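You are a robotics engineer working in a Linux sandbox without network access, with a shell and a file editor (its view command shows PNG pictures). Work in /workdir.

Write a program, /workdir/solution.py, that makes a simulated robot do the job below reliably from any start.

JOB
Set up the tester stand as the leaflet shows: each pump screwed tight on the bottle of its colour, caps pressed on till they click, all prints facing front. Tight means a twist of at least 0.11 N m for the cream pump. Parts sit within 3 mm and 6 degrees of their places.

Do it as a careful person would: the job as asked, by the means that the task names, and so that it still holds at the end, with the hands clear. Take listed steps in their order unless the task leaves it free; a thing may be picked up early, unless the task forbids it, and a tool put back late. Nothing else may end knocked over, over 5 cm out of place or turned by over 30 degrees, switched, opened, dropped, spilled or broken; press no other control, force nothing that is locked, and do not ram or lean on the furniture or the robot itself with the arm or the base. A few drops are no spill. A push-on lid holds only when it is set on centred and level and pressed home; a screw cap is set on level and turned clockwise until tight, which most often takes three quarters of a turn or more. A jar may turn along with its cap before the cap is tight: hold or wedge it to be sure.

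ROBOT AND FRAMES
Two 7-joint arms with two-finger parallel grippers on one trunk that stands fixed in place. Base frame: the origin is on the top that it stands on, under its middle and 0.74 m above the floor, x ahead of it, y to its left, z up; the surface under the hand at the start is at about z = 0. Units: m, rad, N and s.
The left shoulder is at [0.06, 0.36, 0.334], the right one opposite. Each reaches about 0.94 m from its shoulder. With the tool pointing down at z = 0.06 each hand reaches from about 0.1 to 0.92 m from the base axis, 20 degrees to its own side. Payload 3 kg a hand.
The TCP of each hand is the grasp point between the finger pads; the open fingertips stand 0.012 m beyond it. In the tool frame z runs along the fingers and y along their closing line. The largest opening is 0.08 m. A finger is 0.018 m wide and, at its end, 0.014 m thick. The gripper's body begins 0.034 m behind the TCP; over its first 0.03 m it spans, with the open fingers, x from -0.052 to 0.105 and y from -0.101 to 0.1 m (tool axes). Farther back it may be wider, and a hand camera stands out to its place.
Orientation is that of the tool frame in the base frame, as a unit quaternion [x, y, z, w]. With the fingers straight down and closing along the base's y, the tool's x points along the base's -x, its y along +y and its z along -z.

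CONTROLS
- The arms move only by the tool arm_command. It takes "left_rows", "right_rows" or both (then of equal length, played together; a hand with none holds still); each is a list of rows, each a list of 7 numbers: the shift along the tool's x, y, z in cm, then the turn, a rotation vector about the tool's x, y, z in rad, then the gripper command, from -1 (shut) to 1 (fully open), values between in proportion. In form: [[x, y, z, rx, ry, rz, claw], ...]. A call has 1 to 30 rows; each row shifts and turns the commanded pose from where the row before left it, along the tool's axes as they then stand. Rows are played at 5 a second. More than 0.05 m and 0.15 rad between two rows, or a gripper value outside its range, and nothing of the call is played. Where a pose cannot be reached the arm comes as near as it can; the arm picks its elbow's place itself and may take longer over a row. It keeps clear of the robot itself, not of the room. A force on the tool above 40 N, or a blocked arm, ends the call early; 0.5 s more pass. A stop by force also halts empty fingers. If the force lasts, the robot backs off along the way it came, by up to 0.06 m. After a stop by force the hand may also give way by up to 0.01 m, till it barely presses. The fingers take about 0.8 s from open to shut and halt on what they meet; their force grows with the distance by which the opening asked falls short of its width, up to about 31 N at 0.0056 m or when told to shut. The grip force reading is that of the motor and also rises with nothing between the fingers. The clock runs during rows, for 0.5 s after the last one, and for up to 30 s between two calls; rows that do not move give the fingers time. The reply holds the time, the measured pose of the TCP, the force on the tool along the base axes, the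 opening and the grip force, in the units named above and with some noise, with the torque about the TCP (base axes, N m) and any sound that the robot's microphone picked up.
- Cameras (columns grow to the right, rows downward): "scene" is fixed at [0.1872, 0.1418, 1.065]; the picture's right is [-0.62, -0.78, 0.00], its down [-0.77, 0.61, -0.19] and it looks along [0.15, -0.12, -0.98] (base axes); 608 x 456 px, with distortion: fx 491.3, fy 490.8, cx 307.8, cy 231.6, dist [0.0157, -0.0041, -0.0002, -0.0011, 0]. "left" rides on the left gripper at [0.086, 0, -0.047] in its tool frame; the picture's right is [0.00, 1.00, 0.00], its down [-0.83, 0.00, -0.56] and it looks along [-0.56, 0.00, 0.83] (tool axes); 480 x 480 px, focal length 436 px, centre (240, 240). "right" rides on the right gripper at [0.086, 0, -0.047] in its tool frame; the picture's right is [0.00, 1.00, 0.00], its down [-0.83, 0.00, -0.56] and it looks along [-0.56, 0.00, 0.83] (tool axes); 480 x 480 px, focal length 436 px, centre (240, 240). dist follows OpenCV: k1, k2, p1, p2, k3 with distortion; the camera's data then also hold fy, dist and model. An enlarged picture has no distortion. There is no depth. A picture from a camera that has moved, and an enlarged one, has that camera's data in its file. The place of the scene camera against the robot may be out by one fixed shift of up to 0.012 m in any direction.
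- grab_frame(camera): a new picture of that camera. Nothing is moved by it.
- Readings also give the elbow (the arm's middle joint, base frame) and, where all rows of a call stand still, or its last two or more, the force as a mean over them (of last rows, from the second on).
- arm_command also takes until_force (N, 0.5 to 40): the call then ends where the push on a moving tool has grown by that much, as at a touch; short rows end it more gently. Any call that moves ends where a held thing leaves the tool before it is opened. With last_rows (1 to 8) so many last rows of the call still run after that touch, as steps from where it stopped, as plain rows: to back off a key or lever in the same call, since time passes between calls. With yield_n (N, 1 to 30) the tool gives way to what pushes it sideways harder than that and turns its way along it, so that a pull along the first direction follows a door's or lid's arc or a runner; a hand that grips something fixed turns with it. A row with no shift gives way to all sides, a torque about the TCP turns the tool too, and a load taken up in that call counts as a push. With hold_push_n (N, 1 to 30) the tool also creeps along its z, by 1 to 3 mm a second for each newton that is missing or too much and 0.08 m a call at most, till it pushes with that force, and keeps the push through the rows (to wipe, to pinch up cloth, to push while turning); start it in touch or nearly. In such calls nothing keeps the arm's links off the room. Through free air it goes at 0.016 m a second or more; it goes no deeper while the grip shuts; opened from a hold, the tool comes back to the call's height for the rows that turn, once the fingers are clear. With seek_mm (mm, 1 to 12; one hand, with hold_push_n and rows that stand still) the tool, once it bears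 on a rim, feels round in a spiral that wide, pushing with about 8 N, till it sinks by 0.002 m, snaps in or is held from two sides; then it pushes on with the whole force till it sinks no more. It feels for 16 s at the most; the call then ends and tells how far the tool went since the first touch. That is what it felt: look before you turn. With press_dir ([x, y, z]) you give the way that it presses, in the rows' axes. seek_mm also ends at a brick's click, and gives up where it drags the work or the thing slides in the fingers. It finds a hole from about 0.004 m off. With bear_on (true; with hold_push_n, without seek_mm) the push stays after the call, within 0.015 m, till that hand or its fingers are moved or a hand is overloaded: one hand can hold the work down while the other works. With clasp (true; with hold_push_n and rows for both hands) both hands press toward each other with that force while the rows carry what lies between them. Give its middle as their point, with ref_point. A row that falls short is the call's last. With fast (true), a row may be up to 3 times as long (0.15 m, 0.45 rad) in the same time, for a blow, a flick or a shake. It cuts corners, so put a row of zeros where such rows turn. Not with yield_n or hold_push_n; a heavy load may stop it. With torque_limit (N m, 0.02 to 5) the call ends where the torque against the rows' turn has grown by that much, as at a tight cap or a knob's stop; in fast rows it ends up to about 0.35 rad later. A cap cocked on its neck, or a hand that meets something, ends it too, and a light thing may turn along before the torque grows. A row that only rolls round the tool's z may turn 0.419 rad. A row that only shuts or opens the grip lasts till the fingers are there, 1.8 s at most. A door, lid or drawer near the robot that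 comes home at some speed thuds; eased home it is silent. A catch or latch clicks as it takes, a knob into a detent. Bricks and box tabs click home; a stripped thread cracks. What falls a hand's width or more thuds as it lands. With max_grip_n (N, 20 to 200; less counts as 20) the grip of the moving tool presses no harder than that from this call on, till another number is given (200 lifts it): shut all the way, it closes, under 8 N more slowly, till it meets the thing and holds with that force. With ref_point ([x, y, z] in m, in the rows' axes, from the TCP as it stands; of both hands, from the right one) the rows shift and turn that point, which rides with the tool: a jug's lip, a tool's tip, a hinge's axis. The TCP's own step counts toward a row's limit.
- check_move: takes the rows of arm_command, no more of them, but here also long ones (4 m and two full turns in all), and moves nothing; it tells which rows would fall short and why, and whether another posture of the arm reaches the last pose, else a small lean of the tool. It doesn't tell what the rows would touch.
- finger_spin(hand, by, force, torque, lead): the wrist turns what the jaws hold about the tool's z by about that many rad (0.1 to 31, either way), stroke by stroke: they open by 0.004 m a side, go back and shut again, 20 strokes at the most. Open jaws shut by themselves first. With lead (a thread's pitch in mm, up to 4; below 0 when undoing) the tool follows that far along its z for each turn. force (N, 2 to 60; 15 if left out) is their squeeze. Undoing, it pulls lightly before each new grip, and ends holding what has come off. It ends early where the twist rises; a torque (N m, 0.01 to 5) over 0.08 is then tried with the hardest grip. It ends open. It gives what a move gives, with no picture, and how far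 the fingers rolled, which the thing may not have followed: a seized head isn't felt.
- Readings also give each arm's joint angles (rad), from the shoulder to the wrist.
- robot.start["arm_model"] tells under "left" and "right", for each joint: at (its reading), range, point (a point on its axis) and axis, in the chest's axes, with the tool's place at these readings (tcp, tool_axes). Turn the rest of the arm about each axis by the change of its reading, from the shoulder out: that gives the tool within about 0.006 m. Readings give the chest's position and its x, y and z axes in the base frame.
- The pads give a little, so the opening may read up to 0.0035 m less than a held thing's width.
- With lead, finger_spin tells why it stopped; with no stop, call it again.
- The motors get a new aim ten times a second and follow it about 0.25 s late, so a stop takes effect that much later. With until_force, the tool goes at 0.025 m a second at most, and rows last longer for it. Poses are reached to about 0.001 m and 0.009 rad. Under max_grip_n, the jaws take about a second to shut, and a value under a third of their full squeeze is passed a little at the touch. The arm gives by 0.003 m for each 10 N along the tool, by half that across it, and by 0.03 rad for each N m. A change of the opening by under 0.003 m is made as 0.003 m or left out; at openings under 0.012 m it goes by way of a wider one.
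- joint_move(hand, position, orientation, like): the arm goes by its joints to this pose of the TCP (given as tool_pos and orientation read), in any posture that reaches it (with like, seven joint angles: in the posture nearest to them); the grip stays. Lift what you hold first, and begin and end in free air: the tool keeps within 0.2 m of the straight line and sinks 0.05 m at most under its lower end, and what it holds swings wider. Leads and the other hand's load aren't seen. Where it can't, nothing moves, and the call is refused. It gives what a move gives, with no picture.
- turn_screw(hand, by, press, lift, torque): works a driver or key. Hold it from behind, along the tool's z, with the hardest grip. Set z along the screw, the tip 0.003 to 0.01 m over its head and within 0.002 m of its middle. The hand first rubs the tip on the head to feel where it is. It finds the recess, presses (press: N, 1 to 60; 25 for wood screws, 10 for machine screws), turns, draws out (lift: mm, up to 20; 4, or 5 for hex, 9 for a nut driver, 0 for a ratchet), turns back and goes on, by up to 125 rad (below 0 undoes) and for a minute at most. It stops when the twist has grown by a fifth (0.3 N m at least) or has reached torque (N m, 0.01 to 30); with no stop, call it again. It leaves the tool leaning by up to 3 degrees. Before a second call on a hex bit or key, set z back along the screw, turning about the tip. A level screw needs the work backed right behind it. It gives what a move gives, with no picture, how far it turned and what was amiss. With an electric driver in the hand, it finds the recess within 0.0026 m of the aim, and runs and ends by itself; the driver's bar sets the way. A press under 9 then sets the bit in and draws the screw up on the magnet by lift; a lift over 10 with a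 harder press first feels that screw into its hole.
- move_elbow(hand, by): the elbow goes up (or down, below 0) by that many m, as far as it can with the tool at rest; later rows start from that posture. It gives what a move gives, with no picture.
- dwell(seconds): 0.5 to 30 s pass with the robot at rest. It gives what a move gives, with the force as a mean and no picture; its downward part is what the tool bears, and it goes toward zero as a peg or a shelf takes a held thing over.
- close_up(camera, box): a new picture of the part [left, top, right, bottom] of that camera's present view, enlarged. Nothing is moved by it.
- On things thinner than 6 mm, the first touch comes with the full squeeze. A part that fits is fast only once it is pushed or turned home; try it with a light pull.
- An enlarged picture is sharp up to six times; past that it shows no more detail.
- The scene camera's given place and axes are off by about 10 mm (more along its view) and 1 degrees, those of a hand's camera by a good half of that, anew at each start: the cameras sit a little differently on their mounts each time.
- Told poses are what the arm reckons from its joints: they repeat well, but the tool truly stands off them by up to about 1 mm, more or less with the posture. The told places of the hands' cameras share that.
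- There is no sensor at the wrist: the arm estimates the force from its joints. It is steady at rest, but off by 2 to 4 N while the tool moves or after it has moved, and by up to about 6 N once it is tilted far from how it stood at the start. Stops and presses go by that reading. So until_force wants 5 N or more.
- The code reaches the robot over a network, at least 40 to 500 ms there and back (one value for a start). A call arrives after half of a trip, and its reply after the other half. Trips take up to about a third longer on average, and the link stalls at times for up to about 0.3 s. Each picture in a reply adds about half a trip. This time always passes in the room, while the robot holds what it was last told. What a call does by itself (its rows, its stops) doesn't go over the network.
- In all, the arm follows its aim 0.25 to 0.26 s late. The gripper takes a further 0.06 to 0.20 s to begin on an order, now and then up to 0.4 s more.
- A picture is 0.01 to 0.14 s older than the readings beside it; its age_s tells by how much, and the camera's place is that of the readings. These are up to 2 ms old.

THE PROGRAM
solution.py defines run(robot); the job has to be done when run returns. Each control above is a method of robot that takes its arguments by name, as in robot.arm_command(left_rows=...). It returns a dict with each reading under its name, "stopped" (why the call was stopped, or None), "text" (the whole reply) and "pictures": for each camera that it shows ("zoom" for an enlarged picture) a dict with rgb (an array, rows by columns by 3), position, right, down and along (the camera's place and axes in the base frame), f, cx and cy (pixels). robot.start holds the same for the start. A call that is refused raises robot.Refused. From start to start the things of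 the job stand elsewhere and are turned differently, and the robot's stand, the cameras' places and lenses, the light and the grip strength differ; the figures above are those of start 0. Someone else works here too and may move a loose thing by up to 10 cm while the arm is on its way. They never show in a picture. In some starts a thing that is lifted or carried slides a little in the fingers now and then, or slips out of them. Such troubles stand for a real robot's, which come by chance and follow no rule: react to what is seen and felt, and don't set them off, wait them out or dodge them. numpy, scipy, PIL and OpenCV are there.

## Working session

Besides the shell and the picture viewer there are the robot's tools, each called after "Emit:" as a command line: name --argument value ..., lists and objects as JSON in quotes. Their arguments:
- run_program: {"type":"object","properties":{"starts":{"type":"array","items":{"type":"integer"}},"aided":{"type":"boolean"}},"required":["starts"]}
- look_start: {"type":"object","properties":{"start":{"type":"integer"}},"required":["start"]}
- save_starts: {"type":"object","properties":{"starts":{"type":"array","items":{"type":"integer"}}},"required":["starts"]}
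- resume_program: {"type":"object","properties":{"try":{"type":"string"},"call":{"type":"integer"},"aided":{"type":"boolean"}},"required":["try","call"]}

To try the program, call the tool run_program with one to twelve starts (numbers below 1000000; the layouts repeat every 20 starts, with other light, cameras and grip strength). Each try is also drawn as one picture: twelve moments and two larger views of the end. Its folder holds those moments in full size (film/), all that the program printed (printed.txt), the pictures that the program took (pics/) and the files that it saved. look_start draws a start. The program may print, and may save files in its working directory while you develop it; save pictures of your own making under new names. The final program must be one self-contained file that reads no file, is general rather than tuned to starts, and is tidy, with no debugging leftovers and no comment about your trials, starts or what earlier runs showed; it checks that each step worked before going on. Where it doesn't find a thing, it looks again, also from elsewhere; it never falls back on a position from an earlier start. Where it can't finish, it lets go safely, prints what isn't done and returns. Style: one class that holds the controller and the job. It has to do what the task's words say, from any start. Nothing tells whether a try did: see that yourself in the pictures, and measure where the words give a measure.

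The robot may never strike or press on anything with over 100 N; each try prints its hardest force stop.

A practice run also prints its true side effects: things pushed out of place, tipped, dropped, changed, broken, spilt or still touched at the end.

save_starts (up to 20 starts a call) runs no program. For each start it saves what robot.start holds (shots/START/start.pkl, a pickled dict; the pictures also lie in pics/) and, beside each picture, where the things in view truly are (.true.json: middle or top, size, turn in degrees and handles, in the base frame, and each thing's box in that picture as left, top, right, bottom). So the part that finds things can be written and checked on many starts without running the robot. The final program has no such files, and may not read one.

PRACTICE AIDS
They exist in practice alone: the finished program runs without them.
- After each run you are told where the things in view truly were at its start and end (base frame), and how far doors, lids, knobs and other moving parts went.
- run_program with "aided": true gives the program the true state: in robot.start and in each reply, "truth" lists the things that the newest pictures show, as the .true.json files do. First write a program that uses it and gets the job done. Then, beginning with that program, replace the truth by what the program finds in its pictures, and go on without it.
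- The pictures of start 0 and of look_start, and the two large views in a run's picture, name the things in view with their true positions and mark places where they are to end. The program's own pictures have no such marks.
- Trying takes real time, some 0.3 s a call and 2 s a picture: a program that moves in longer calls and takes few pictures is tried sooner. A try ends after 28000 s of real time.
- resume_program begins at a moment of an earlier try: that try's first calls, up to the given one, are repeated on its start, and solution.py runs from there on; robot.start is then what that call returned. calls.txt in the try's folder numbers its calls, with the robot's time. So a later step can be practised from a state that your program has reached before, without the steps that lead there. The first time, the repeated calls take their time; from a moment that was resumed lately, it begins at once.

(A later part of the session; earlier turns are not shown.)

```bash
cd /workdir && cat src/20_robot.py
```

```text
class Setback(Exception):
    """A step did not work out; it may be tried again."""


class NoWay(Setback):
    """No plan was found; nothing has moved."""


class TesterStandJob:
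    """The controller of both arms and the job."""

    def __init__(self, robot):
        self.robot = robot
        self.readings = robot.start
        self.arms = {hand: self.model_arm(hand) for hand in HANDS}
        self.fixtures = np.vstack([POLE] + [np.column_stack([arm.centres, arm.radii + 0.022])[arm.links == 0]
                                            for arm in self.arms.values()])
        self.mount = {camera: np.eye(4) for camera in (*HANDS, "scene")}
        self.table_colour = {}
        self.random = np.random.default_rng(1)
        self.things = {}
        for kind, colour in (("stand", "slate"), ("shelf", None), ("leaflet", None), ("rest", "wood"),
                             ("rack", "wood"), ("card", "teal"), ("block", "yellow")):
            self.add_thing(kind, kind, colour)
        for colour in COLOURS:
            self.add_thing(f"{colour} bottle", "bottle", colour)
            self.add_thing(f"{colour} pump", "pump", colour)
        for number in (1, 2, 3):
            self.add_thing(f"cap {number}", "cap", "white")
        self.stand = self.things["stand"]
        self.active, self.clicked = None, False
        self.floor = TALLEST  # the arms keep above it while it is not known where things stand

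    def add_thing(self, name, kind, colour):
        self.things[name] = Record(name=name, kind=kind, colour=colour, shape=SHAPES[kind],
                                   pose=None, last_seen=None, seat=None, stage=0, votes=None)

    # The arms' geometry

    def model_arm(self, hand):
        """An arm's joints at the start, and balls round its links with 15 mm to spare."""
        start = self.robot.start
        model = start["arm_model"][hand]
        chest = shift(*start["chest position"])
        points, axes = apply(chest, np.array(model["point"])), unit(np.array(model["axis"]))
        tool = chest @ frame(model["tcp"], turn_of(np.array(model["tool_axes"]).T))
        shoulder, _, upper, elbow, wrist, _, flange = points
        back, up = unit(axes[4] * (axes[4] @ (elbow - wrist))), -tool[:3, 2]
        bulge = unit(np.cross(up, flange - wrist)) * -np.sign(shoulder[1])
        balls = [(0, shoulder * [1, 1, z], 0.072) for z in (0.25, 0.45, 0.68)]
        balls += [(0, shoulder * [1, 1, 0] - [back_by, 0, -0.01], 0.09) for back_by in (0.015, 0.07)]
        balls += [(1, shoulder + axes[1] * side, 0.07) for side in (-0.06, 0.06)]
        balls += [(2, shoulder + (upper - shoulder) * part, 0.062) for part in (0.3, 0.55, 0.8)]
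        balls += [(3, elbow + axes[3] * side, 0.062) for side in (-0.055, 0.055)]
        balls += [(4, wrist + back * way, 0.062) for way in (0.3, 0.23)]
        balls += [(5, wrist + back * way + bulge * out, 0.045)
                  for way, out in ((0.17, 0.04), (0.115, 0.07), (0.06, 0.08), (0, 0.08))]
        balls += [(6, wrist + bulge * 0.01, 0.058)]
        balls += [(6, flange + up * way, 0.05) for way in (0.1, 0.145)]
        return Record(hand=hand, zero=np.array(model["at"]), limits=np.array(model["range"]),
                      points=points, axes=axes, tool=tool, base=shoulder * [1, 1, 0],
                      links=np.array([ball[0] for ball in balls]),
                      centres=np.array([ball[1] for ball in balls]),
                      radii=np.array([ball[2] for ball in balls]) + 0.015,
                      opening=OPEN, load=None, grasp=None, firm_grasp=None, held_width=0.0, park=None,
                      above=None, origin=None, visited=[], shunned=[], refused=[])

    @staticmethod
    def link_poses(arm, postures):
        """How each link has moved since the start."""
        poses = [np.broadcast_to(np.eye(4), postures.shape[:-1] + (4, 4))]
        for point, axis, angles in zip(arm.points, arm.axes, np.moveaxis(postures - arm.zero, -1, 0)):
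            joint = poses[0].copy()
            joint[..., :3, :3] = about(axis, angles)
            joint[..., :3, 3] = point - joint[..., :3, :3] @ point
            poses.append(poses[-1] @ joint)
        return np.stack(poses, -3)

    def tool_at(self, arm, postures):
        return self.link_poses(arm, postures)[..., 7, :, :] @ arm.tool

    @staticmethod
    def postures_for(arm, pose):
        """The postures that reach a tool pose, for many angles of the last joint."""
        axes, points = arm.axes, arm.points
        last = np.arange(*arm.limits[6], 0.04) - arm.zero[6]
        whole, back = pose[:3, :3] @ arm.tool[:3, :3].T, about(axes[6], -last)
        turn = whole @ back
        offset = turned(whole, points[6] - back @ points[6] - arm.tool[:3, 3]) + pose[:3, 3]
        span = length(turn @ points[4] + offset - points[0])
        fore, upper = points[4] - points[3], points[0] - points[3]
        cosine = (fore @ fore + upper @ upper - span ** 2) / (2 * length(fore) * length(upper))
        shoulder = turned(undone(turn), points[0] - offset) - points[4]
        middle, found = arm.limits.mean(1), []
        for elbow_sign, wrist_sign in product((1, -1), repeat=2):
            bend = angle_about(axes[3], fore, upper) + elbow_sign * np.arccos(np.clip(cosine, -1, 1))
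            elbow = about(axes[3], bend)
            *wrist, exists = two_angles(axes[4], axes[5], shoulder,
                                        turned(undone(elbow), upper) - fore, wrist_sign)
            rest = turn @ undone(elbow @ about(axes[4], wrist[0]) @ about(axes[5], wrist[1]))
            for sign in (1, -1):
                *swing, _ = two_angles(axes[0], axes[1], axes[2], rest @ axes[2], sign)
                twist = undone(about(axes[0], swing[0]) @ about(axes[1], swing[1])) @ rest
                angles = [*swing, angle_about(axes[2], axes[1], twist @ axes[1]), bend, *wrist, last]
                postures = (np.stack(angles, -1) + arm.zero - middle + np.pi) % (2 * np.pi) - np.pi + middle
                inside = (postures > arm.limits[:, 0] + 0.115) & (postures < arm.limits[:, 1] - 0.115)
                found.append(postures[exists & (abs(cosine) < 0.985) & inside.all(1)])
        return np.concatenate(found)

    @staticmethod
    def hand_balls(opening, load=None, grasp=None):
        """Balls round the fingers, the hand and its load, in the tool frame."""
        half = opening / MM / 2
        parts = [grid(xs, (-half - out, half + out), zs, radius) for xs, out, zs, radius in (
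            ((-3, 3), 6, (6, -2), 6), ([0], 9.5, [-12], 9.5), ((0,), 14, [-25], 13))] + [HAND]
        for low, high in load.shape.boxes / MM if load else ():
            radius = max(6, min(high - low) / 2)
            balls = grid(*(np.linspace(a + radius * 0.7, b - radius * 0.7, int((b - a) / radius / 2.5) + 2)
                           for a, b in zip(low, high)), radius)
            parts.append(np.column_stack([apply(inverse(grasp), balls[:, :3]), balls[:, 3]]))
        return np.concatenate(parts)

    def arm_balls(self, arm, postures, carried):
        """Centres and radii of an arm's balls and of those that its tool carries."""
        links = self.link_poses(arm, postures)
        own = links[..., arm.links, :, :]
        centres = np.concatenate([turned(own[..., :3, :3], arm.centres) + own[..., :3, 3],
                                  apply(links[..., 7, :, :] @ arm.tool, carried[:, :3])], -2)
        return centres, np.append(arm.radii, carried[:, 3])

    def carried_by(self, arm):
        return self.hand_balls(self.width(arm), arm.load, arm.grasp)

    def other(self, arm):
        return self.arms[HANDS[1 - HANDS.index(arm.hand)]]

    # Clearance

    def room_gaps(self, centres, radii, skip=(), floor=-1.0, within=0.06):
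        """How far each ball stays off the things and above a floor; at most within."""
        points = centres.reshape(-1, 3)
        radii = np.broadcast_to(radii, centres.shape[:-1]).ravel()
        gaps = np.minimum(points[:, 2] - radii - floor, within)
        held = [arm.load for arm in self.arms.values()]
        for thing in self.things.values():
            if thing.pose is None or any(thing is spared for spared in (*skip, *held)):
                continue
            local, boxes = (points - thing.pose[:3, 3]) @ thing.pose[:3, :3], thing.shape.boxes
            if thing.shape.round:
                local = np.column_stack([length(local[:, :2]), 0 * radii, local[:, 2]])
            outside = np.maximum(boxes[:, 0].min(0) - local, local - boxes[:, 1].max(0)).max(1)
            near = np.flatnonzero(outside - radii < within)
            local = local[near, None]
            apart = length(np.maximum(np.maximum(boxes[:, 0] - local, local - boxes[:, 1]), 0))
            gaps[near] = np.minimum(gaps[near], apart.min(1, initial=1) - radii[near])
        return gaps.reshape(centres.shape[:-1])

    def hand_gaps(self, poses, carried, skip=()):
        """The least gap of the hand in each pose to the room and to the robot's fixed parts."""
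        centres = apply(poses, carried[:, :3])
        apart = (cdist(centres.reshape(-1, 3), self.fixtures[:, :3]) - self.fixtures[:, 3]).min(1)
        return np.minimum(self.room_gaps(centres, carried[:, 3], skip, self.floor),
                          apart.reshape(len(poses), -1) - carried[:, 3]).min(1)

    def clearance(self, arm, postures, carried, skip=(), partner=None):
        """The least gap of each posture to the room and the robot. partner is the other
        arm's posture, if not its present one."""
        other = self.other(arm)
        centres, radii = self.arm_balls(arm, postures, carried)
        links = np.append(arm.links, np.full(len(carried), 7))
        moving, outer, inner = links >= 2, links >= 5, links <= 2
        moved = centres[:, moving]
        gaps = self.room_gaps(moved, radii[moving], skip, self.floor).min(1)
        fixed, sizes = self.arm_balls(other, self.posture(other) if partner is None else partner,
                                      self.carried_by(other))
        boom = np.linspace(POLE[-1, :3], self.robot.start["pictures"]["scene"]["position"], 6)
        fixed = np.vstack([fixed, POLE[:, :3], boom])
        sizes = np.concatenate([sizes + 0.007, POLE[:, 3], np.full(len(boom), 0.08)])
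        points = moved.reshape(-1, 3)
        near = (np.maximum(points.min(0) - fixed, fixed - points.max(0)).max(1) - sizes) < 0.13
        apart = (cdist(points, fixed[near]) - sizes[near]).min(1, initial=1)
        gaps = np.minimum(gaps, (apart.reshape(len(postures), -1) - radii[moving]).min(1))
        for first, second, spare in ((outer, inner, 0.01), (links == 7, (links == 4) | (links == 3), 0.0)):
            apart = length(centres[:, first, None] - centres[:, None, second])
            gaps = np.minimum(gaps, (apart - radii[first, None] - radii[second]).min((1, 2)) + spare)
        return gaps

    # Readings and plain moves

    def call(self, control, **arguments):
        """Calls the robot, and keeps track of what the hands hold."""
        reply = getattr(self.robot, control)(**arguments)
        if "left_tool_pos" in reply:
            self.readings = reply
        self.clicked |= "snap" in (reply.get("heard") or "")
        for arm in self.arms.values():
            if arm.load:
                thing = arm.load
                thing.pose = self.tool(arm) @ inverse(arm.grasp)
                if "left the tool" in (reply.get("stopped") or "") or self.width(arm) < 0.9 * arm.held_width - 0.002:
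                    arm.load = None
                    self.lose(thing)
                    raise Setback(f"the {thing.name} slipped out of the fingers")
        return reply

    def lose(self, thing):
        """Forgets a thing's pose, but not where to look for it."""
        if thing.pose is not None:
            thing.last_seen = self.middle(thing) * [1, 1, 0]
        thing.pose, thing.stage = None, 0

    def tool(self, arm):
        return frame(self.readings[f"{arm.hand}_tool_pos"],
                     Rotation.from_quat(self.readings[f"{arm.hand}_orientation"]).as_rotvec())

    def posture(self, arm):
        return np.array(self.readings[f"{arm.hand}_joint angles"])

    def width(self, arm):
        return self.readings[f"{arm.hand}_gripper_width"]

    def play(self, arm, steps, **options):
        """Plays rows of a shift (m) and a turn, in the tool's axes."""
        claw = float(np.clip(2 * arm.opening / OPEN - 1, -1, 1))
        rows = [[*map(float, np.multiply(step, [100] * 3 + [1] * 3)), claw] for step in steps]
        for first in range(0, len(rows), 30):
            reply = self.call("arm_command", **{f"{arm.hand}_rows": rows[first:first + 30]}, **options)
            if reply["stopped"]:
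                break
        return reply

    def steps_to(self, arm, pose, stride):
        start = self.tool(arm)
        way, turn = pose[:3, 3] - start[:3, 3], turn_of(inverse(start) @ pose)
        count = int(max(length(way) / stride, length(turn) / 0.12)) + 1
        return [np.append(way @ (start @ spin(*turn * index / count))[:3, :3], turn) / count
                for index in range(count)]

    def glide(self, arm, pose, stride=0.02, touch=None):
        """Moves the tool in a straight line; with touch, till it meets that force.
        Tells whether it was stopped."""
        options = {"until_force": touch} if touch else {}
        return bool(self.play(arm, self.steps_to(arm, pose, stride) + [np.zeros(6)], **options)["stopped"])

    def settle(self, arm, pose, point=np.zeros(3)):
        """Moves to a pose close by, till a point of the tool frame is right where it belongs."""
        for tries in range(4):
            miss = length(apply(pose, point[None]) - apply(self.tool(arm), point[None]))[0]
            if miss < (0.0006 if tries < 3 else 0.003):
                return
            self.glide(arm, pose)
        arm.shunned.append(self.posture(arm))
        raise Setback(f"the {arm.hand} arm falls {miss / MM:.0f} mm short of its aim")

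    def set_fingers(self, arm, opening):
        arm.opening = opening
        self.play(arm, [np.zeros(6)])

    def rise(self, arm, height):
        self.glide(arm, shift(z=height) @ self.tool(arm))

    # Planning

    def strain(self, arm, postures):
        """How awkward postures are: near their limits, twisted, leaning far back, far from the
        present one, or like one that led to trouble."""
        room = np.minimum(postures - arm.limits[:, 0], arm.limits[:, 1] - postures)
        return (1.5 * np.exp(-room / 0.15).sum(-1) + 0.25 * postures[:, 2] ** 2 + 0.15 * postures[:, 4] ** 2
                + 5 * np.maximum(-1.15 - postures[:, 1], 0) + 0.15 * abs(postures - self.posture(arm)) @ [1, 1, 1, 1, 1, 1, 0.4]
                + sum(4 * np.exp(-length(postures - other) ** 2) for other in arm.shunned))

    def best_posture(self, arm, poses, carried, skip=(), partner=None, extra=None):
        """The least awkward posture at the first pose from which the arm follows the others
        clear of everything, as (cost, posture). extra adds to the cost of postures."""
        tracks = []
        for pose in poses:
            postures = self.postures_for(arm, pose)
            if not len(postures):
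                return None
            if tracks:
                apart = cdist(tracks[-1], postures)
                keep = apart.min(1) < 0.65
                tracks = [track[keep] for track in tracks]
                postures = postures[apart.argmin(1)[keep]]
            tracks.append(postures)
        costs = np.mean([self.strain(arm, track) for track in tracks], 0) + (extra(tracks[0]) if extra else 0)
        costs += 4 * np.maximum(length(np.diff(tracks, axis=0)) - 0.2, 0).sum(0)
        order = np.argsort(costs)
        for batch in (order[:16:2], order[16::4][:24]):
            if not len(batch):
                break
            gaps = self.clearance(arm, tracks[0][batch], carried, skip, partner)
            fits = gaps > 0.008
            total = costs[batch] + 30 * np.maximum(0.03 - gaps, 0)
            for track in tracks[1:]:
                gaps = self.clearance(arm, track[batch], self.hand_balls(OPEN)[-5:-1], skip, partner)
                fits &= gaps > 0.002
                total += 30 * np.maximum(0.02 - gaps, 0)
            if fits.any():
                best = np.where(fits, total, np.inf).argmin()
                return total[best], tracks[0][batch[best]]
        return None

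    def passable(self, arm, ends, margin):
        """A test for postures on a route: they keep a margin, which tapers to what the route's
        ends have, and hold a bottle about as upright as those do."""
        carried = self.carried_by(arm)
        margins = self.clearance(arm, ends, carried)

        def lean(postures):
            bottle = arm.load and arm.load.kind == "bottle"
            return (self.tool_at(arm, postures) @ inverse(arm.grasp))[:, 2, 2] if bottle else np.ones(len(postures))

        def test(postures):
            need = np.minimum(margin, (margins + 3 * margin * abs(postures[:, None] - ends) @ LEVERS).min(1))
            return (self.clearance(arm, postures, carried) > need - 0.003) & (lean(postures) > lean(ends).min() - 0.25)

        return test

    @staticmethod
    def advance(arm, start, goal, passable):
        """The posture up to which a move by the joints gets on its way to the goal."""
        line = np.linspace(start, goal, int(abs(goal - start) @ LEVERS / 0.03) + 3)
        for first in range(1, len(line), 12):
            blocked = np.flatnonzero(~passable(line[first:first + 12]))
            if len(blocked):
                goal = line[max(0, first + blocked[0] - 3)]
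                break
        legs = np.array([(start, goal), (goal, start)])
        return start if any(length(legs - leg).max(1).min() < 0.4 for leg in arm.refused) else goal

    def waypoints(self, arm, start, goal, scatter):
        """Postures to steer for between two others: likely ones, then scattered ones. These do
        not lean far back, as the robot would then pick another place for the elbow."""
        found = arm.visited[-12:]
        for end in (start, goal):
            pose = self.tool_at(arm, end)
            inward = unit((arm.base - pose[:3, 3]) * [1, 1, 0])
            for up, back in ((0.07, 0), (0.16, 0), (0.1, 0.12), (0.1, -0.12), (0.28, 0)):
                postures = self.postures_for(arm, shift(*up * UP + back * inward) @ pose)
                if len(postures):
                    found.append(postures[length(postures - end).argmin()])
        for blend in np.linspace(start, goal, 5):
            for shoulder, elbow in ((-0.3, 2.2), (-0.7, 2.4), (-1.2, 2.3), (0.0, 1.7)):
                found.append([blend[0] + blend[2], shoulder, 0, elbow, 0, np.pi - elbow - shoulder, blend[6]])
        found = np.array(sorted(found, key=lambda posture: length(posture - start) + length(posture - goal)))
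        strays = found[self.random.integers(len(found), size=scatter)] + self.random.normal(0, 0.6, (scatter, 7))
        strays[:, 1] = np.clip(strays[:, 1], -0.85, 1.1)
        return np.clip(np.vstack([goal, found, strays]), arm.limits[:, 0] + 0.12, arm.limits[:, 1] - 0.12)

    def route(self, arm, goal):
        """Postures that lead to the goal clear of everything. Two trees of moves grow from its
        ends till they meet; then the corners are cut."""
        start = self.posture(arm)
        for margin, scatter in ((0.025, 80), (0.014, 200), (0.008, 500)):
            passable = self.passable(arm, np.array([start, goal]), margin)
            if self.advance(arm, start, goal, passable) is goal:
                return [goal]
            trees = [[start]], [[goal]]
            for count, target in enumerate(self.waypoints(arm, start, goal, scatter)):
                branches = {}
                for side in (count % 2, 1 - count % 2):
                    nearest = min(trees[side], key=lambda branch: abs(branch[-1] - target) @ LEVERS)
                    aim, target = target, self.advance(arm, nearest[-1], target, passable)
                    branches[side] = nearest + [target]
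                    if length(target - nearest[-1]) > 0.1:
                        trees[side].append(branches[side])
                if target is aim:
                    path, found = branches[0][:-1] + branches[1][::-1], []
                    while len(path) > 1:
                        path = path[next((index for index in range(len(path) - 1, 1, -1)
                                          if self.advance(arm, path[0], path[index], passable) is path[index]), 1):]
                        found.append(path[0])
                    return found
        arm.shunned.append(goal)
        raise NoWay(f"the {arm.hand} arm finds no clear way")

    def swing(self, arm, goal, depth=0):
        """One leg of a route, in pieces that stay near a straight line; tells whether the robot
        took it as asked. With a load, a piece that it refuses may still pass in halves."""
        start = self.posture(arm)
        poses = self.tool_at(arm, np.linspace(start, goal, 9))
        places = poses[:, :3, 3]
        if depth > 2 or (length(places - np.linspace(places[0], places[-1], 9)).max() < 0.15
                         and places[:, 2].min() > min(places[[0, -1], 2]) - 0.035):
            try:
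                reply = self.call("joint_move", hand=arm.hand, position=places[-1].tolist(),
                                  orientation=Rotation.from_matrix(poses[-1, :3, :3]).as_quat().tolist(),
                                  like=goal.tolist())
                if reply["stopped"]:
                    arm.refused.append(np.array([start, goal]))
                    raise Setback(f"the {arm.hand} arm was stopped on its way: {reply['stopped']}")
                asked, reached = self.arm_balls(arm, np.array([goal, self.posture(arm)]), HAND)[0]
                return length(asked - reached).max() < 0.05
            except self.robot.Refused:
                if depth > 2 or not arm.load:
                    return False
        return self.swing(arm, (start + goal) / 2, depth + 1) and self.swing(arm, goal, depth + 1)

    def travel(self, arm, goal):
        """Brings an arm to a posture, by another route where a leg is refused."""
        for _ in range(4):
            for posture in self.route(arm, goal) if abs(goal - self.posture(arm)).max() > 0.02 else ():
                arm.above = None
                arm.visited.append(self.posture(arm))
                if not self.swing(arm, posture):
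                    arm.refused.append(np.array([self.posture(arm), posture]))
                    break
            else:
                arm.above = self.tool(arm)
                return
        arm.shunned.append(goal)
        raise NoWay(f"the {arm.hand} arm's moves are refused")

    def parking(self, arm):
        """A posture out of the other arm's way: swung out to its own side, or else folded."""
        if arm.park is None:
            postures = np.array([(swing, shoulder, 0, elbow, 0, np.pi - elbow - shoulder, 0)
                                 for swing, shoulder, elbow in ((-1.6, -0.55, 2.4), (0, -1.15, 2.35),
                                                                (0.3, -1.15, 2.35), (-1.6, -1.15, 2.35))])
            gaps = self.clearance(arm, postures, self.hand_balls(OPEN), partner=postures[0])
            arm.park = postures[np.minimum(gaps, 0.045).argmax()]
        return arm.park

    def take_turn(self, arm, posture):
        """Gets the other arm out of the way and brings this one to a posture."""
        other, self.active = self.other(arm), arm
        if not other.load and abs(self.parking(other) - self.posture(other)).max() > 0.15:
            self.travel(other, self.parking(other))
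        self.travel(arm, posture)
```

```bash
cd /workdir && cat t38.py && cat t40.py && cat t6.py
```

```text
from ld import *
n=0
for run in sys.argv[1:]:
    R=Replay(run); j=R.j; cs=[c for c in R.d['calls'] if c['by']!='REFUSED']; i=0
    while i<len(cs):
        c=cs[i]; k=i
        if c['control']!='joint_move': i+=1; continue
        while k+1<len(cs) and cs[k+1]['control']=='joint_move' and cs[k+1]['hand']==c['hand'] and cs[k+1]['p']==c['p']: k+=1
        legs=sum(not x['by'].startswith('swing<swing') for x in cs[i:k+1])+sum(x['by'].startswith('swing<swing') for x in cs[i:k+1])/2
        if legs>1.2 and c['p']<len(R.log):
            st=R.log[c['p']]['state']; R.restore(st); arm=j.arms[c['hand']]
            if any(t.pose is None for t in j.things.values()) and j.stand.stage: i=k+1; continue
            j.floor=0 if j.stand.stage else TALLEST
            j.readings=dict(c['reply']); j.readings[arm.hand+'_joint angles']=c['before']; arm.visited=[]; goal=np.array(cs[k]['k']['like']); t=time.time()
            try: r=j.route(arm,goal); Z=j.tool_at(arm,np.array(r))[:,2,3].max(); res=f'{len(r)} zmax {Z:.2f} len {length(np.diff([c["before"],*r],axis=0)).sum():.1f}'
            except NoWay: res='NOWAY'
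            if res=='NOWAY' or time.time()-t>1 or len(r)>3: print(run[9:],c['n'],arm.hand[0],arm.load and arm.load.name,'was',legs,'now',res,f'{time.time()-t:.1f}s',j.tool_at(arm,c['before'])[:3,3].round(2),j.tool_at(arm,goal)[:3,3].round(2))
            n+=1
        i=k+1
print(n)
from ld import *
for run,n,m in (('019_start14',233,235),('019_start30',171,174),('019_start30',158,159),('019_start21',642,644)):
    R=Replay(run); j=R.j; cs=[c for c in R.d['calls'] if c['by']!='REFUSED' and c['control']=='joint_move' and n<=c['n']<=m]; c=cs[0]
    cs=[x for x in cs if x['hand']==c['hand']]
    R.restore(R.log[c['p']]['state']); j.floor=0; arm=j.arms[c['hand']]; j.readings=dict(c['reply']); j.readings[arm.hand+'_joint angles']=c['before']
    goal=np.array(cs[-1]['k']['like']); start=c['before']; print(run,n,start.round(2),goal.round(2),j.clearance(arm,np.array([start,goal]),j.carried_by(arm)))
    for margin in (0.025,0.008):
        ps=j.passable(arm,np.array([start,goal]),margin); W=j.waypoints(arm,start,goal,100)
        print('  ',margin,'free',ps(W).mean().round(2),[np.percentile([length(j.advance(arm,e,w,ps)-e) for w in W],[25,50,75,95]).round(2) for e in (start,goal)])
    for seed in range(3):
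        j.random=np.random.default_rng(seed); t=time.time()
        try: r=len(j.route(arm,goal))
        except NoWay: r='NOWAY'
        print('   seed',seed,r,f'{time.time()-t:.1f}')
# offline planning on the true layouts
from ld import *
import re
def layout(s):
    j=job(s); T={}
    for f in glob.glob(f'shots/{s}/**/*.true.json',recursive=True):
        d=json.load(open(f)); d=d if isinstance(d,list) else d.get('things',d)
        for t in d: T.setdefault((t['name'],*np.round(t['centre'],2)),t)
    lf=[t for t in T.values() if t['name']=='leaflet'][0]
    j.find_stand=None
    if lf['yaw']>-60: P=frame((.395,-.17,0) if lf['centre'][0]>.59 else (.3246,-.0993,0),(0,0,-45*DEGREE))
    else: P=frame((.36,{0:.1}.get(s,min((.1,-.1,-.2,.2,0),key=lambda y:abs(y-lf['centre'][1]))),0),(0,0,-np.pi/2))
    j.leaf=apply(inverse(P),np.array([lf['centre']]))[0]; j.stand.pose=P; j.furnish(); j.floor=0
    for t in T.values():
        kind={v:k for k,v in TRUE_NAME.items()}.get(t['name'])
        if not kind: continue
        pose=frame(np.array(t['centre'])-[0,0,TRUE_MID[kind]],(0,0,t['yaw']*DEGREE))
        if kind in('bottle','cap','block','rest','rack'): pose[2,3]=0
        c=[x for x in j.things.values() if x.kind==kind and x.pose is None]
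        if c: c[0].pose=pose
    j.readings=dict(j.readings)
    for a in j.arms.values(): j.readings[f'{a.hand}_joint angles']=j.parking(a)*[0.3,1,1,1,1,1,1]
    for t in j.things.values(): t.votes=np.array([1.,0,-10,-10][:len(t.shape.twins)])
    return j
def chain(j,th,onward,later={}):
    '''moves th (in thought) till it can go on; returns text, ok'''
    out=[]
    for _ in range(5):
        with j.imagining(later): plan=j.plan(th,onward)
        if plan: return out,plan
        same = UP if upright(th.pose) else unit(th.pose[2, :3])
        for goal in () if th.kind in HOLDERS and upright(th.pose) else (*j.quarter_turns(th), same):
            p=j.plan_move(th,goal,onward,later)
            if p: break
        else: return out,None
        arm,g,way,down=p; out.append(f"{arm.hand[0]}{goal.round(1)}c{way.cost:.0f}+{down.cost:.0f}".replace(' ',''))
        th.pose=down.spot@inverse(resting(th.shape,goal))@resting(th.shape,np.round(goal))
    return out,None
def onward_of(j,step):
    th,base,*e=step.action.args; return partial(j.way_in,th,th.seat@(e[0] if e else np.eye(4)),base)
if __name__=='__main__':
  for s in map(int,sys.argv[1:]):
    j=layout(s); out=[]; t0=time.time(); steps=j.steps()
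    B=j.things['block']; later={n:t.seat for n,t in j.things.items() if t.kind in('bottle','pump','cap')}
    if B.pose is not None:
        o,p=chain(j,B,onward_of(j,steps[-3]),later); out+=['STAGE']*len(o)+o+['NOSTAGE']*(not p)
    for st in steps[2:-1]:
        th,f=st.thing,st.action.func
        if th.pose is None: out.append('?'); th.pose=th.seat; continue
        try:
            if f==j.tighten: arm,q,low,arc=j.plan_strokes(th); out.append(f'{arm.hand[0]}{arc:.1f}' if arc<2.29 else '')
            elif f==j.press_home: arm,touch,way=j.plan_press(th); out.append(f'pr{np.arccos(-touch[2,2])/DEGREE:.0f}' if touch[2,2]>-.99 else '')
            else:
                on=onward_of(j,st); o,p=chain(j,th,on); out+=o
                if not p: raise Setback()
                arm,g,way=p; w2=on(arm,g)
                out.append(f"{th.kind[:3]}:{arm.hand[0]}{np.arccos(-g[2,2])/DEGREE:.0f}°{way.cost:.0f}+{w2.cost:.0f}"+(f'x{g[0,3]/MM:.0f}' if th.kind=='card' else '')); j.active=arm
        except Setback as e: out.append('FAIL '+th.kind)
        th.pose=th.seat
    print(s,f'{time.time()-t0:.0f}s',' '.join(filter(None,out)),flush=True)
```

```bash
cd /workdir && cat src/40_job.py
```

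```text
    # Finding a thing again

    def middle(self, thing):
        return apply(thing.pose, thing.shape.middle[None])[0]

    def gone(self, thing, views):
        """Whether the pictures show a thing's place without it; if it is there, its pose is refined."""
        return self.support(thing, views, thing.pose)[1] > 15 and not self.confirm(thing, views)

    def search(self, thing, views=()):
        """Finds a thing that has moved, and whatever moved with it: near its last place, or anywhere."""
        self.lose(thing)
        views, self.floor = list(views), TALLEST if thing.kind == "card" else HIGH - 0.015
        try:
            for leans in () if thing.last_seen is None else ((0, 15), (30, 40), (45, 55)):
                views += self.look_at(thing.last_seen, 0.38, leans=leans)
                if leans[0]:
                    for other in self.things.values():
                        if other.colour and not other.stage and other.pose is not None and self.gone(other, views):
                            self.lose(other)
                    self.take_stock(views)
                    if not self.missing():
                        return
            self.survey()
        finally:
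            self.floor = 0.0
        if thing.pose is None:
            raise Setback(f"the {thing.name} was not found")

    def inspect(self, thing):
        """Looks at a thing's faces till it is clear which of them bears its mark."""
        if thing.pose is None:
            self.search(thing)
        for sides in ((0, 180), (0, -30, 30), (150, 180, 210), (-45, 45), (135, 225)):
            if self.certainty(thing) > 0.8:
                return
            points, normal = MARKS[thing.kind]
            x, y, z = thing.pose[:3, :3] @ normal
            angles = ({"leans": (0, 20)} if abs(z) > 0.7 else
                      {"leans": (50, 35), "headings": np.arctan2(-y, -x) + np.array(sides) * DEGREE})
            views = self.look_at(apply(thing.pose, points).mean(0), 0.2 + thing.shape.size / 2, thing=thing, **angles)
            if self.gone(thing, views):
                self.search(thing, views)
            else:
                self.read_mark(thing, views)

    # Choosing grasps

    @staticmethod
    def grip_width(thing, grasp):
        return np.ptp(thing.shape.boxes[0], axis=0)[abs(grasp[:3, 1]).argmax()]

    @staticmethod
    def across(thing):
        """The level axis of a fallen part along which the fingers can close on it."""
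        extent = np.ptp(thing.shape.boxes[0], axis=0)
        return next(axis for axis in (Y, X, UP) if abs(thing.pose[2, :3] @ axis) < 0.72 and extent @ axis < 0.05)

    def grasps(self, thing, goal):
        """Sets of tool poses in a part's frame, with their lean, that take it as it lies and
        can set it down with the side goal up."""
        kind = HANDLING[thing.kind]
        if upright(thing.pose):
            for lean in kind.pitches:
                higher = tip_depth(lean * DEGREE) - tip_depth(0)
                yield lean, [shift(x * MM - kind.ahead * np.sin(pitch * DEGREE), 0, height * MM + higher)
                             @ pointing(yaw * DEGREE, pitch * DEGREE)
                             for (x, height, yaw), pitch in product(kind.grips, {lean, -lean})]
            return
        across, up, (low, high) = self.across(thing), thing.pose[2, :3], thing.shape.boxes[0]
        up = unit(up - across * (up @ across))
        swing = angle_about(across, up, goal)
        if abs(goal @ across) > 0.5 or abs(swing) > 2.2:
            return
        for lean in (45, 35, 55, 25) if abs(swing) > 0.8 else (0, 20, -20):
            back = about(across, np.copysign(1, swing) * lean * DEGREE) @ up
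            point = (low + high) / 2
            for side in {tuple(np.round(up)), tuple(np.round(goal))}:
                half = np.abs(side) @ (high - low) / 2
                lowest = tip_depth(np.arccos(np.clip(back @ side, 0, 1))) + 0.0025 - kind.rests_at * (side[2] > 0)
                point = point + np.multiply(side, max(half - tip_depth(0), lowest - half))
            yield abs(lean), [frame(point, turn_of(np.column_stack([np.cross(back, line), line, -back])))
                              for line in (across, -across)]

    def access(self, arm, thing, pose, grasp, spare, skip=(), skews=(0,), slanted=False):
        """The best way for an arm to bring a grasp down on a thing in this pose, with the
        fingers so much wider than it; None if there is none. It comes straight down, or
        slanted along the fingers. With skews, closing the fingers may turn the thing."""
        kind, other = HANDLING[thing.kind], self.other(arm)
        opening = self.grip_width(thing, grasp) + 2 * spare if len(skews) == 1 else OPEN
        hand, loaded = self.hand_balls(opening), self.hand_balls(opening, thing, grasp)
        spins = thing.shape.round and abs(pose[2, 2]) > 0.98
        pivot, ways = shift(0 if spins else grasp[0, 3]), []
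        bottom = apply(pose, thing.shape.corners)[:, 2].min()
        for tier, top in enumerate((max(HIGH - bottom, kind.clear + 0.03), HIGH + 0.035 - bottom, kind.clear)):
            for yaw, slant in product(range(0, 360, 10) if spins else skews, {False, slanted}):
                turn = pivot @ spin(z=yaw * DEGREE) @ inverse(pivot)
                tool = pose @ turn @ grasp
                rise = tool[:3, 2] / min(tool[2, 2], -0.5) if slant else UP
                line = np.array([shift(*rise * z) @ tool for z in np.linspace(top, 0, 17)])
                gap = self.hand_gaps(line, hand, [thing, *skip]).min()
                if min(gap, self.hand_gaps(line[-1:], HAND).min()) < 0.001:
                    continue
                if slanted and self.room_gaps(apply(line, loaded[len(hand):, :3]), loaded[len(hand):, 3],
                                              [thing]).min() < -0.002:
                    continue
                found = self.best_posture(arm, line[::4], loaded, [thing],
                                          None if other.load else self.parking(other))
                if found:
                    cost = found[0] + 250 * max(0.012 - gap, 0) + tier / 2 + slant + abs(yaw) / 15 * (not spins)
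                    ways.append(Record(cost=cost, posture=found[1], spot=pose, turn=turn, rise=rise, top=top,
                                       opening=opening))
            if ways:
                return min(ways, key=lambda way: way.cost)
        return None

    def way_in(self, thing, seat, base, arm, grasp):
        return self.access(arm, thing, seat, grasp, HANDLING[thing.kind].spare, [] if base is self.stand else [base])

    def plan(self, thing, onward, goal=UP, skews=(0,)):
        """The arm, the grasp and the way down to a thing, or None. onward gives the way to its
        next place for an arm and a grasp; there it will have the side goal up."""
        plans, held_by = [], []
        if thing.kind in HOLDERS and upright(thing.pose):
            held_by = [self.things[HOLDERS[thing.kind][0]]]
        for lean, grasps in self.grasps(thing, goal):
            for arm, grasp in product(self.arms.values(), grasps):
                take = (self.access(arm, thing, thing.pose, grasp, 0.011, held_by, skews, not held_by)
                        or self.access(arm, thing, thing.pose, grasp, 0.004, held_by, skews, not held_by))
                give = take and onward(arm, grasp)
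                if give:
                    cost = take.cost + give.cost + abs(grasp[0, 3]) / 0.04 + 0.6 * (arm is not self.active)
                    plans.append((cost + lean / 12 * upright(thing.pose), arm, grasp, take))
            if plans and min(plan[0] for plan in plans) < 5 + lean / 8:
                break
        return min(plans, key=lambda plan: plan[0])[1:] if plans else None

    # Taking and setting down

    def take(self, thing, arm, grasp, way):
        """Picks a thing up, after looking at it from above and from close by."""
        self.take_turn(arm, way.posture)
        self.set_fingers(arm, way.opening)
        views = []
        near = apply(thing.pose, thing.shape.corners)[:, 2].max() - (thing.pose @ grasp)[2, 3] + 0.025
        for height in (way.top, min(near, way.top)):
            if views:
                self.glide(arm, shift(*way.rise * height) @ thing.pose @ way.turn @ grasp)
            views.append(self.snapshot(arm.hand))
            if self.gone(thing, views[-1:]) or self.gone(thing, views):
                self.lose(thing)
                raise Setback(f"the {thing.name} is no longer where it was seen")
        self.settle(arm, shift(*way.rise * height) @ thing.pose @ way.turn @ grasp)
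        arm.origin, way.spot, self.clicked = way, thing.pose, False
        self.grip(arm, thing, thing.pose @ way.turn, grasp)
        self.lift(arm, way)

    def grip(self, arm, thing, pose, grasp):
        """Goes down round a thing and closes the fingers on it."""
        if self.glide(arm, pose @ grasp, 0.005, touch=7):
            self.lose(thing)
            arm.shunned.append(arm.origin.posture)
            raise Setback(f"the fingers met something on their way to the {thing.name}")
        self.settle(arm, pose @ grasp)
        for _ in range(2):
            self.set_fingers(arm, 0.0)
            if -0.0037 < self.width(arm) - self.grip_width(thing, grasp) < 0.002:
                break
        else:
            self.lose(thing)
            raise Setback(f"the fingers did not close on the {thing.name}")
        off = inverse(self.tool(arm)) @ pose @ grasp
        arm.load, arm.grasp = thing, grasp @ shift(-off[0, 3], 0, -off[2, 3])
        arm.held_width, arm.firm_grasp = self.width(arm), arm.grasp

    def lift(self, arm, way):
        """Lifts the held part, a little aside if something hangs close over it."""
        start = self.tool(arm)
        load = self.carried_by(arm)[len(self.hand_balls(OPEN)):]
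        line = np.array([shift(*way.rise * z) @ start for z in np.linspace(0.03, way.top, 12)])
        asides = [np.eye(4)] + [shift(*point) for point in circle(5, 0, 12)]
        spared = [thing for thing in self.things.values() if thing.kind != "shelf"]
        gaps = [self.room_gaps(apply(aside @ line, load[:, :3]), load[:, 3], spared, within=0.002).min()
                for aside in asides]
        aside = asides[np.argmax(gaps)]
        self.glide(arm, aside @ line[0], 0.008)
        self.glide(arm, aside @ line[-1])

    def side_view(self, arm):
        """A list with the other hand's picture of the held part; empty if it cannot see it."""
        other, thing = self.other(arm), arm.load
        if self.active is other:
            return [self.snapshot(other.hand)]
        angles = np.array((0, 20, -20, 40, -40) if thing.kind == "card" else (35, -35, 55, -55)) * DEGREE
        across = np.arctan2(*self.tool(arm)[1::-1, 1])
        return self.look_at(thing.pose[:3, 3], 0.22 + thing.shape.size / 2, [other], leans=(65, 50), thing=thing,
                            headings=across + np.append(angles, angles + np.pi))

    def measure_slide(self, arm, views):
        """Finds how the held part lies in the fingers; a small slide is likelier than a large one."""
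        thing, tool, fits = arm.load, self.tool(arm), []
        reaches = (-0.003, -0.002, 0, 0) if thing.kind == "card" else (0.005, 0.003, -0.002, -0.001, 0, 0)
        for aside, down, turn in product((0, -0.005, 0.005), (0, 0.005), np.array((0, -0.008, 0.008)) / thing.shape.size):
            pose = shift(z=-down) @ tool @ frame(aside * X, turn * Y) @ inverse(arm.firm_grasp)
            pose = self.fit(thing, views, pose, IN_HAND, reaches, tool)
            slide = inverse(tool) @ pose @ arm.firm_grasp
            merit = np.mean([self.merit(thing, [view], pose) for view in views])
            fits.append((merit - length(slide[:3, 3]) / 0.07 - length(turn_of(slide)) / 2, pose))
        score, pose = max(fits, key=lambda fit: fit[0])
        if score < 0.25:
            raise Setback(f"the {thing.name} cannot be made out in the fingers")
        arm.grasp = arm.firm_grasp = inverse(pose) @ tool

    def measure_load(self, arm, base):
        """Measures the held part, and tells where this arm's camera sees the thing under it.
        That camera shows a slide but hardly its extent, and the card only edge-on: then the
        other hand looks from the side."""
        thing, tool, views = arm.load, self.tool(arm), [self.snapshot(arm.hand)]
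        seen, firm = self.refit(base, views), tool @ inverse(arm.firm_grasp)
        pose = self.fit(thing, views, firm, LEVEL, (0.004, 0.002, -0.002, -0.0015, -0.001, 0, 0))
        slide = (pose - firm)[:3, 3] @ tool[:3, :3]
        if (thing.kind != "card" and length(slide * [1, 0.5, 1]) < 0.0016
                and self.snugness(thing, views, pose, 0.0005) > 0.5):
            arm.grasp = inverse(pose) @ tool
        else:
            for view in self.side_view(arm):
                view.error = inverse(self.eye(view)) @ seen @ inverse(self.refit(base, [view])) @ self.eye(view)
                views.append(view)
            self.measure_slide(arm, views)
        thing.pose = self.tool(arm) @ inverse(arm.grasp)
        return seen

    def hover(self, arm, seat, base):
        """Brings the held part down to just over its seat, measuring on the way. Gives the
        way taken and the seat as this arm has to aim at it."""
        thing = arm.load
        for _ in range(4):
            way, planned = self.way_in(thing, seat, base, arm, arm.grasp), arm.grasp
            if not way:
                raise NoWay(f"the {thing.name} cannot be set in as it lies in the fingers")
            self.take_turn(arm, way.posture)
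            target = seat @ way.turn
            for height in (way.top, HANDLING[thing.kind].hover):
                self.glide(arm, shift(z=height) @ target @ arm.grasp, 0.012)
                seen = self.measure_load(arm, base) @ inverse(base.pose) @ seat
                target = shift(*(seen - seat)[:3, 3]) @ seat @ way.turn
                slide = inverse(planned) @ arm.grasp
                if length(slide[:3, 3]) > 0.004 or length(turn_of(slide)) > 0.05:
                    self.rise(arm, way.top - height)
                    break
            else:
                self.settle(arm, shift(z=height) @ target @ arm.grasp, inverse(arm.grasp)[:3, 3])
                return way, target
        raise Setback(f"the {thing.name} keeps sliding in the fingers")

    def set_in(self, arm, seat, base):
        """Lowers the held part till it rests in its seat; it feels its way if it meets a rim."""
        thing, rests_at = arm.load, HANDLING[arm.load.kind].rests_at
        way, target = self.hover(arm, seat, base)
        self.glide(arm, shift(z=rests_at - 0.002 if rests_at else 0) @ target @ arm.grasp, 0.002, touch=8)
        if thing.pose[2, 3] - seat[2, 3] - rests_at > 0.002:
            self.play(arm, [np.zeros(6)] * 3, hold_push_n=8, seek_mm=4, press_dir=(-self.tool(arm)[2, :3]).tolist())
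        short = thing.pose[2, 3] - seat[2, 3] - rests_at
        if short > 0.0025:
            raise Setback(f"the {thing.name} stopped {short / MM:.0f} mm short of its seat")
        return way

    def let_go(self, arm, way):
        """Opens the fingers and rises; gives pictures of the part from close by and from above."""
        arm.load, views = None, []
        self.set_fingers(arm, way.opening)
        self.play(arm, [np.zeros(6)] * 2)
        for height in (0.04, way.top - 0.04):
            self.glide(arm, shift(*way.rise * height) @ self.tool(arm))
            views.append(self.snapshot(arm.hand))
        return views

    def set_down(self, arm, way):
        """Sets the held part on a spot, where it has to be looked for afresh."""
        thing, tool = arm.load, way.spot @ way.turn @ arm.grasp
        self.take_turn(arm, way.posture)
        self.glide(arm, shift(*way.rise * (0.02 if thing.kind not in HOLDERS else way.top)) @ tool)
        self.glide(arm, shift(z=-0.002) @ tool, 0.003, touch=6)
        self.let_go(arm, way)
        self.lose(thing)

    # Moving a part that cannot go straight to its seat

    @contextmanager
    def imagining(self, poses):
        """Lets the planner see things, given by name, in other poses."""
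        before = {name: self.things[name].pose for name in poses}
        try:
            for name, pose in poses.items():
                self.things[name].pose = pose
            yield
        finally:
            for name, pose in before.items():
                self.things[name].pose = pose

    def free_spots(self, thing, rest):
        """Frames on the table before the stand with room for a thing that lies so, the roomiest first."""
        yaws = (0,) if thing.shape.round and abs(rest[2, 2]) > 0.98 else range(0, 360, 45)
        spots = np.array([self.stand.pose @ frame((x, y, 0), yaw * DEGREE * UP) for x, y, yaw in product(
            np.arange(-0.45, 0.46, 0.075), np.arange(-0.24, 0.1, 0.06), yaws)])
        room = self.room_gaps(apply(spots @ rest, thing.shape.corners), 0.0, [thing], within=0.1).min(1)
        for base in (np.zeros(3), *(arm.base for arm in self.arms.values())):
            room = np.minimum(room, length(spots[:, :3, 3] - base) - 0.2)
        order = np.argsort(0.03 * length(spots[:, :3, 3] - self.stand.pose[:3, 3]) - room)
        return spots[order[room[order] > 0.03]][:10 * len(yaws)]

    def quarter_turns(self, thing):
        """The sides of a fallen part to turn upward next. A cap may be let go short of that, and tip."""
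        if upright(thing.pose):
            return []
        up = np.round(thing.pose[2, :3])
        side = np.cross(self.across(thing), up)
        sides = [UP] if abs(side[2]) > 0.5 else [side, -side]
        if thing.kind == "cap":
            sides += [unit(side + 0.36 * up) for side in sides]
        return [] if thing.kind == "pump" else sides

    def plan_move(self, thing, goal, onward, later):
        """A plan to set a thing down with the side goal up, on a spot from which it can go on
        once the things in later stand as given there; with the way down to that spot."""
        rest = resting(thing.shape, goal)
        spots = self.free_spots(thing, rest)

        @cache
        def leads_on(index):
            with self.imagining({**later, thing.name: spots[index] @ resting(thing.shape, np.round(goal))}):
                return bool(any(self.plan(thing, lambda *_: Record(cost=0), side) for side in self.quarter_turns(thing))
                            or self.plan(thing, onward))

        def way_down(arm, grasp):
            ways = ((index, self.access(arm, thing, spot @ rest, grasp, 0.008)) for index, spot in enumerate(spots))
            return next((way for index, way in ways if way and leads_on(index)), None)

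        skews = (0, -30, 30, -50, 50) if thing.kind == "block" and upright(thing.pose) else (0,)
        plan = self.plan(thing, way_down, goal, skews)
        return plan and (*plan, way_down(*plan[:2]))

    def relocate(self, thing, onward, later):
        """Turns a thing toward upright, or else moves it to a better spot."""
        same = UP if upright(thing.pose) else unit(thing.pose[2, :3])
        for goal in () if thing.kind in HOLDERS and upright(thing.pose) else (*self.quarter_turns(thing), same):
            plan = self.plan_move(thing, goal, onward, later)
            if plan:
                arm, grasp, way, way_down = plan
                self.take(thing, arm, grasp, way)
                return self.set_down(arm, way_down)
        raise NoWay(f"no arm can take the {thing.name} to its place")

    def fetch(self, thing, onward):
        """Picks a thing up so that it can go to its seat; gives the arm that holds it."""
        for _ in range(5):
            self.inspect(thing)
            plan = self.certainty(thing) > 0.2 and self.plan(thing, onward)
            if plan:
                self.take(thing, *plan)
                return plan[0]
            self.relocate(thing, onward, {})
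        raise Setback(f"the {thing.name} does not come to lie as it is needed")
```

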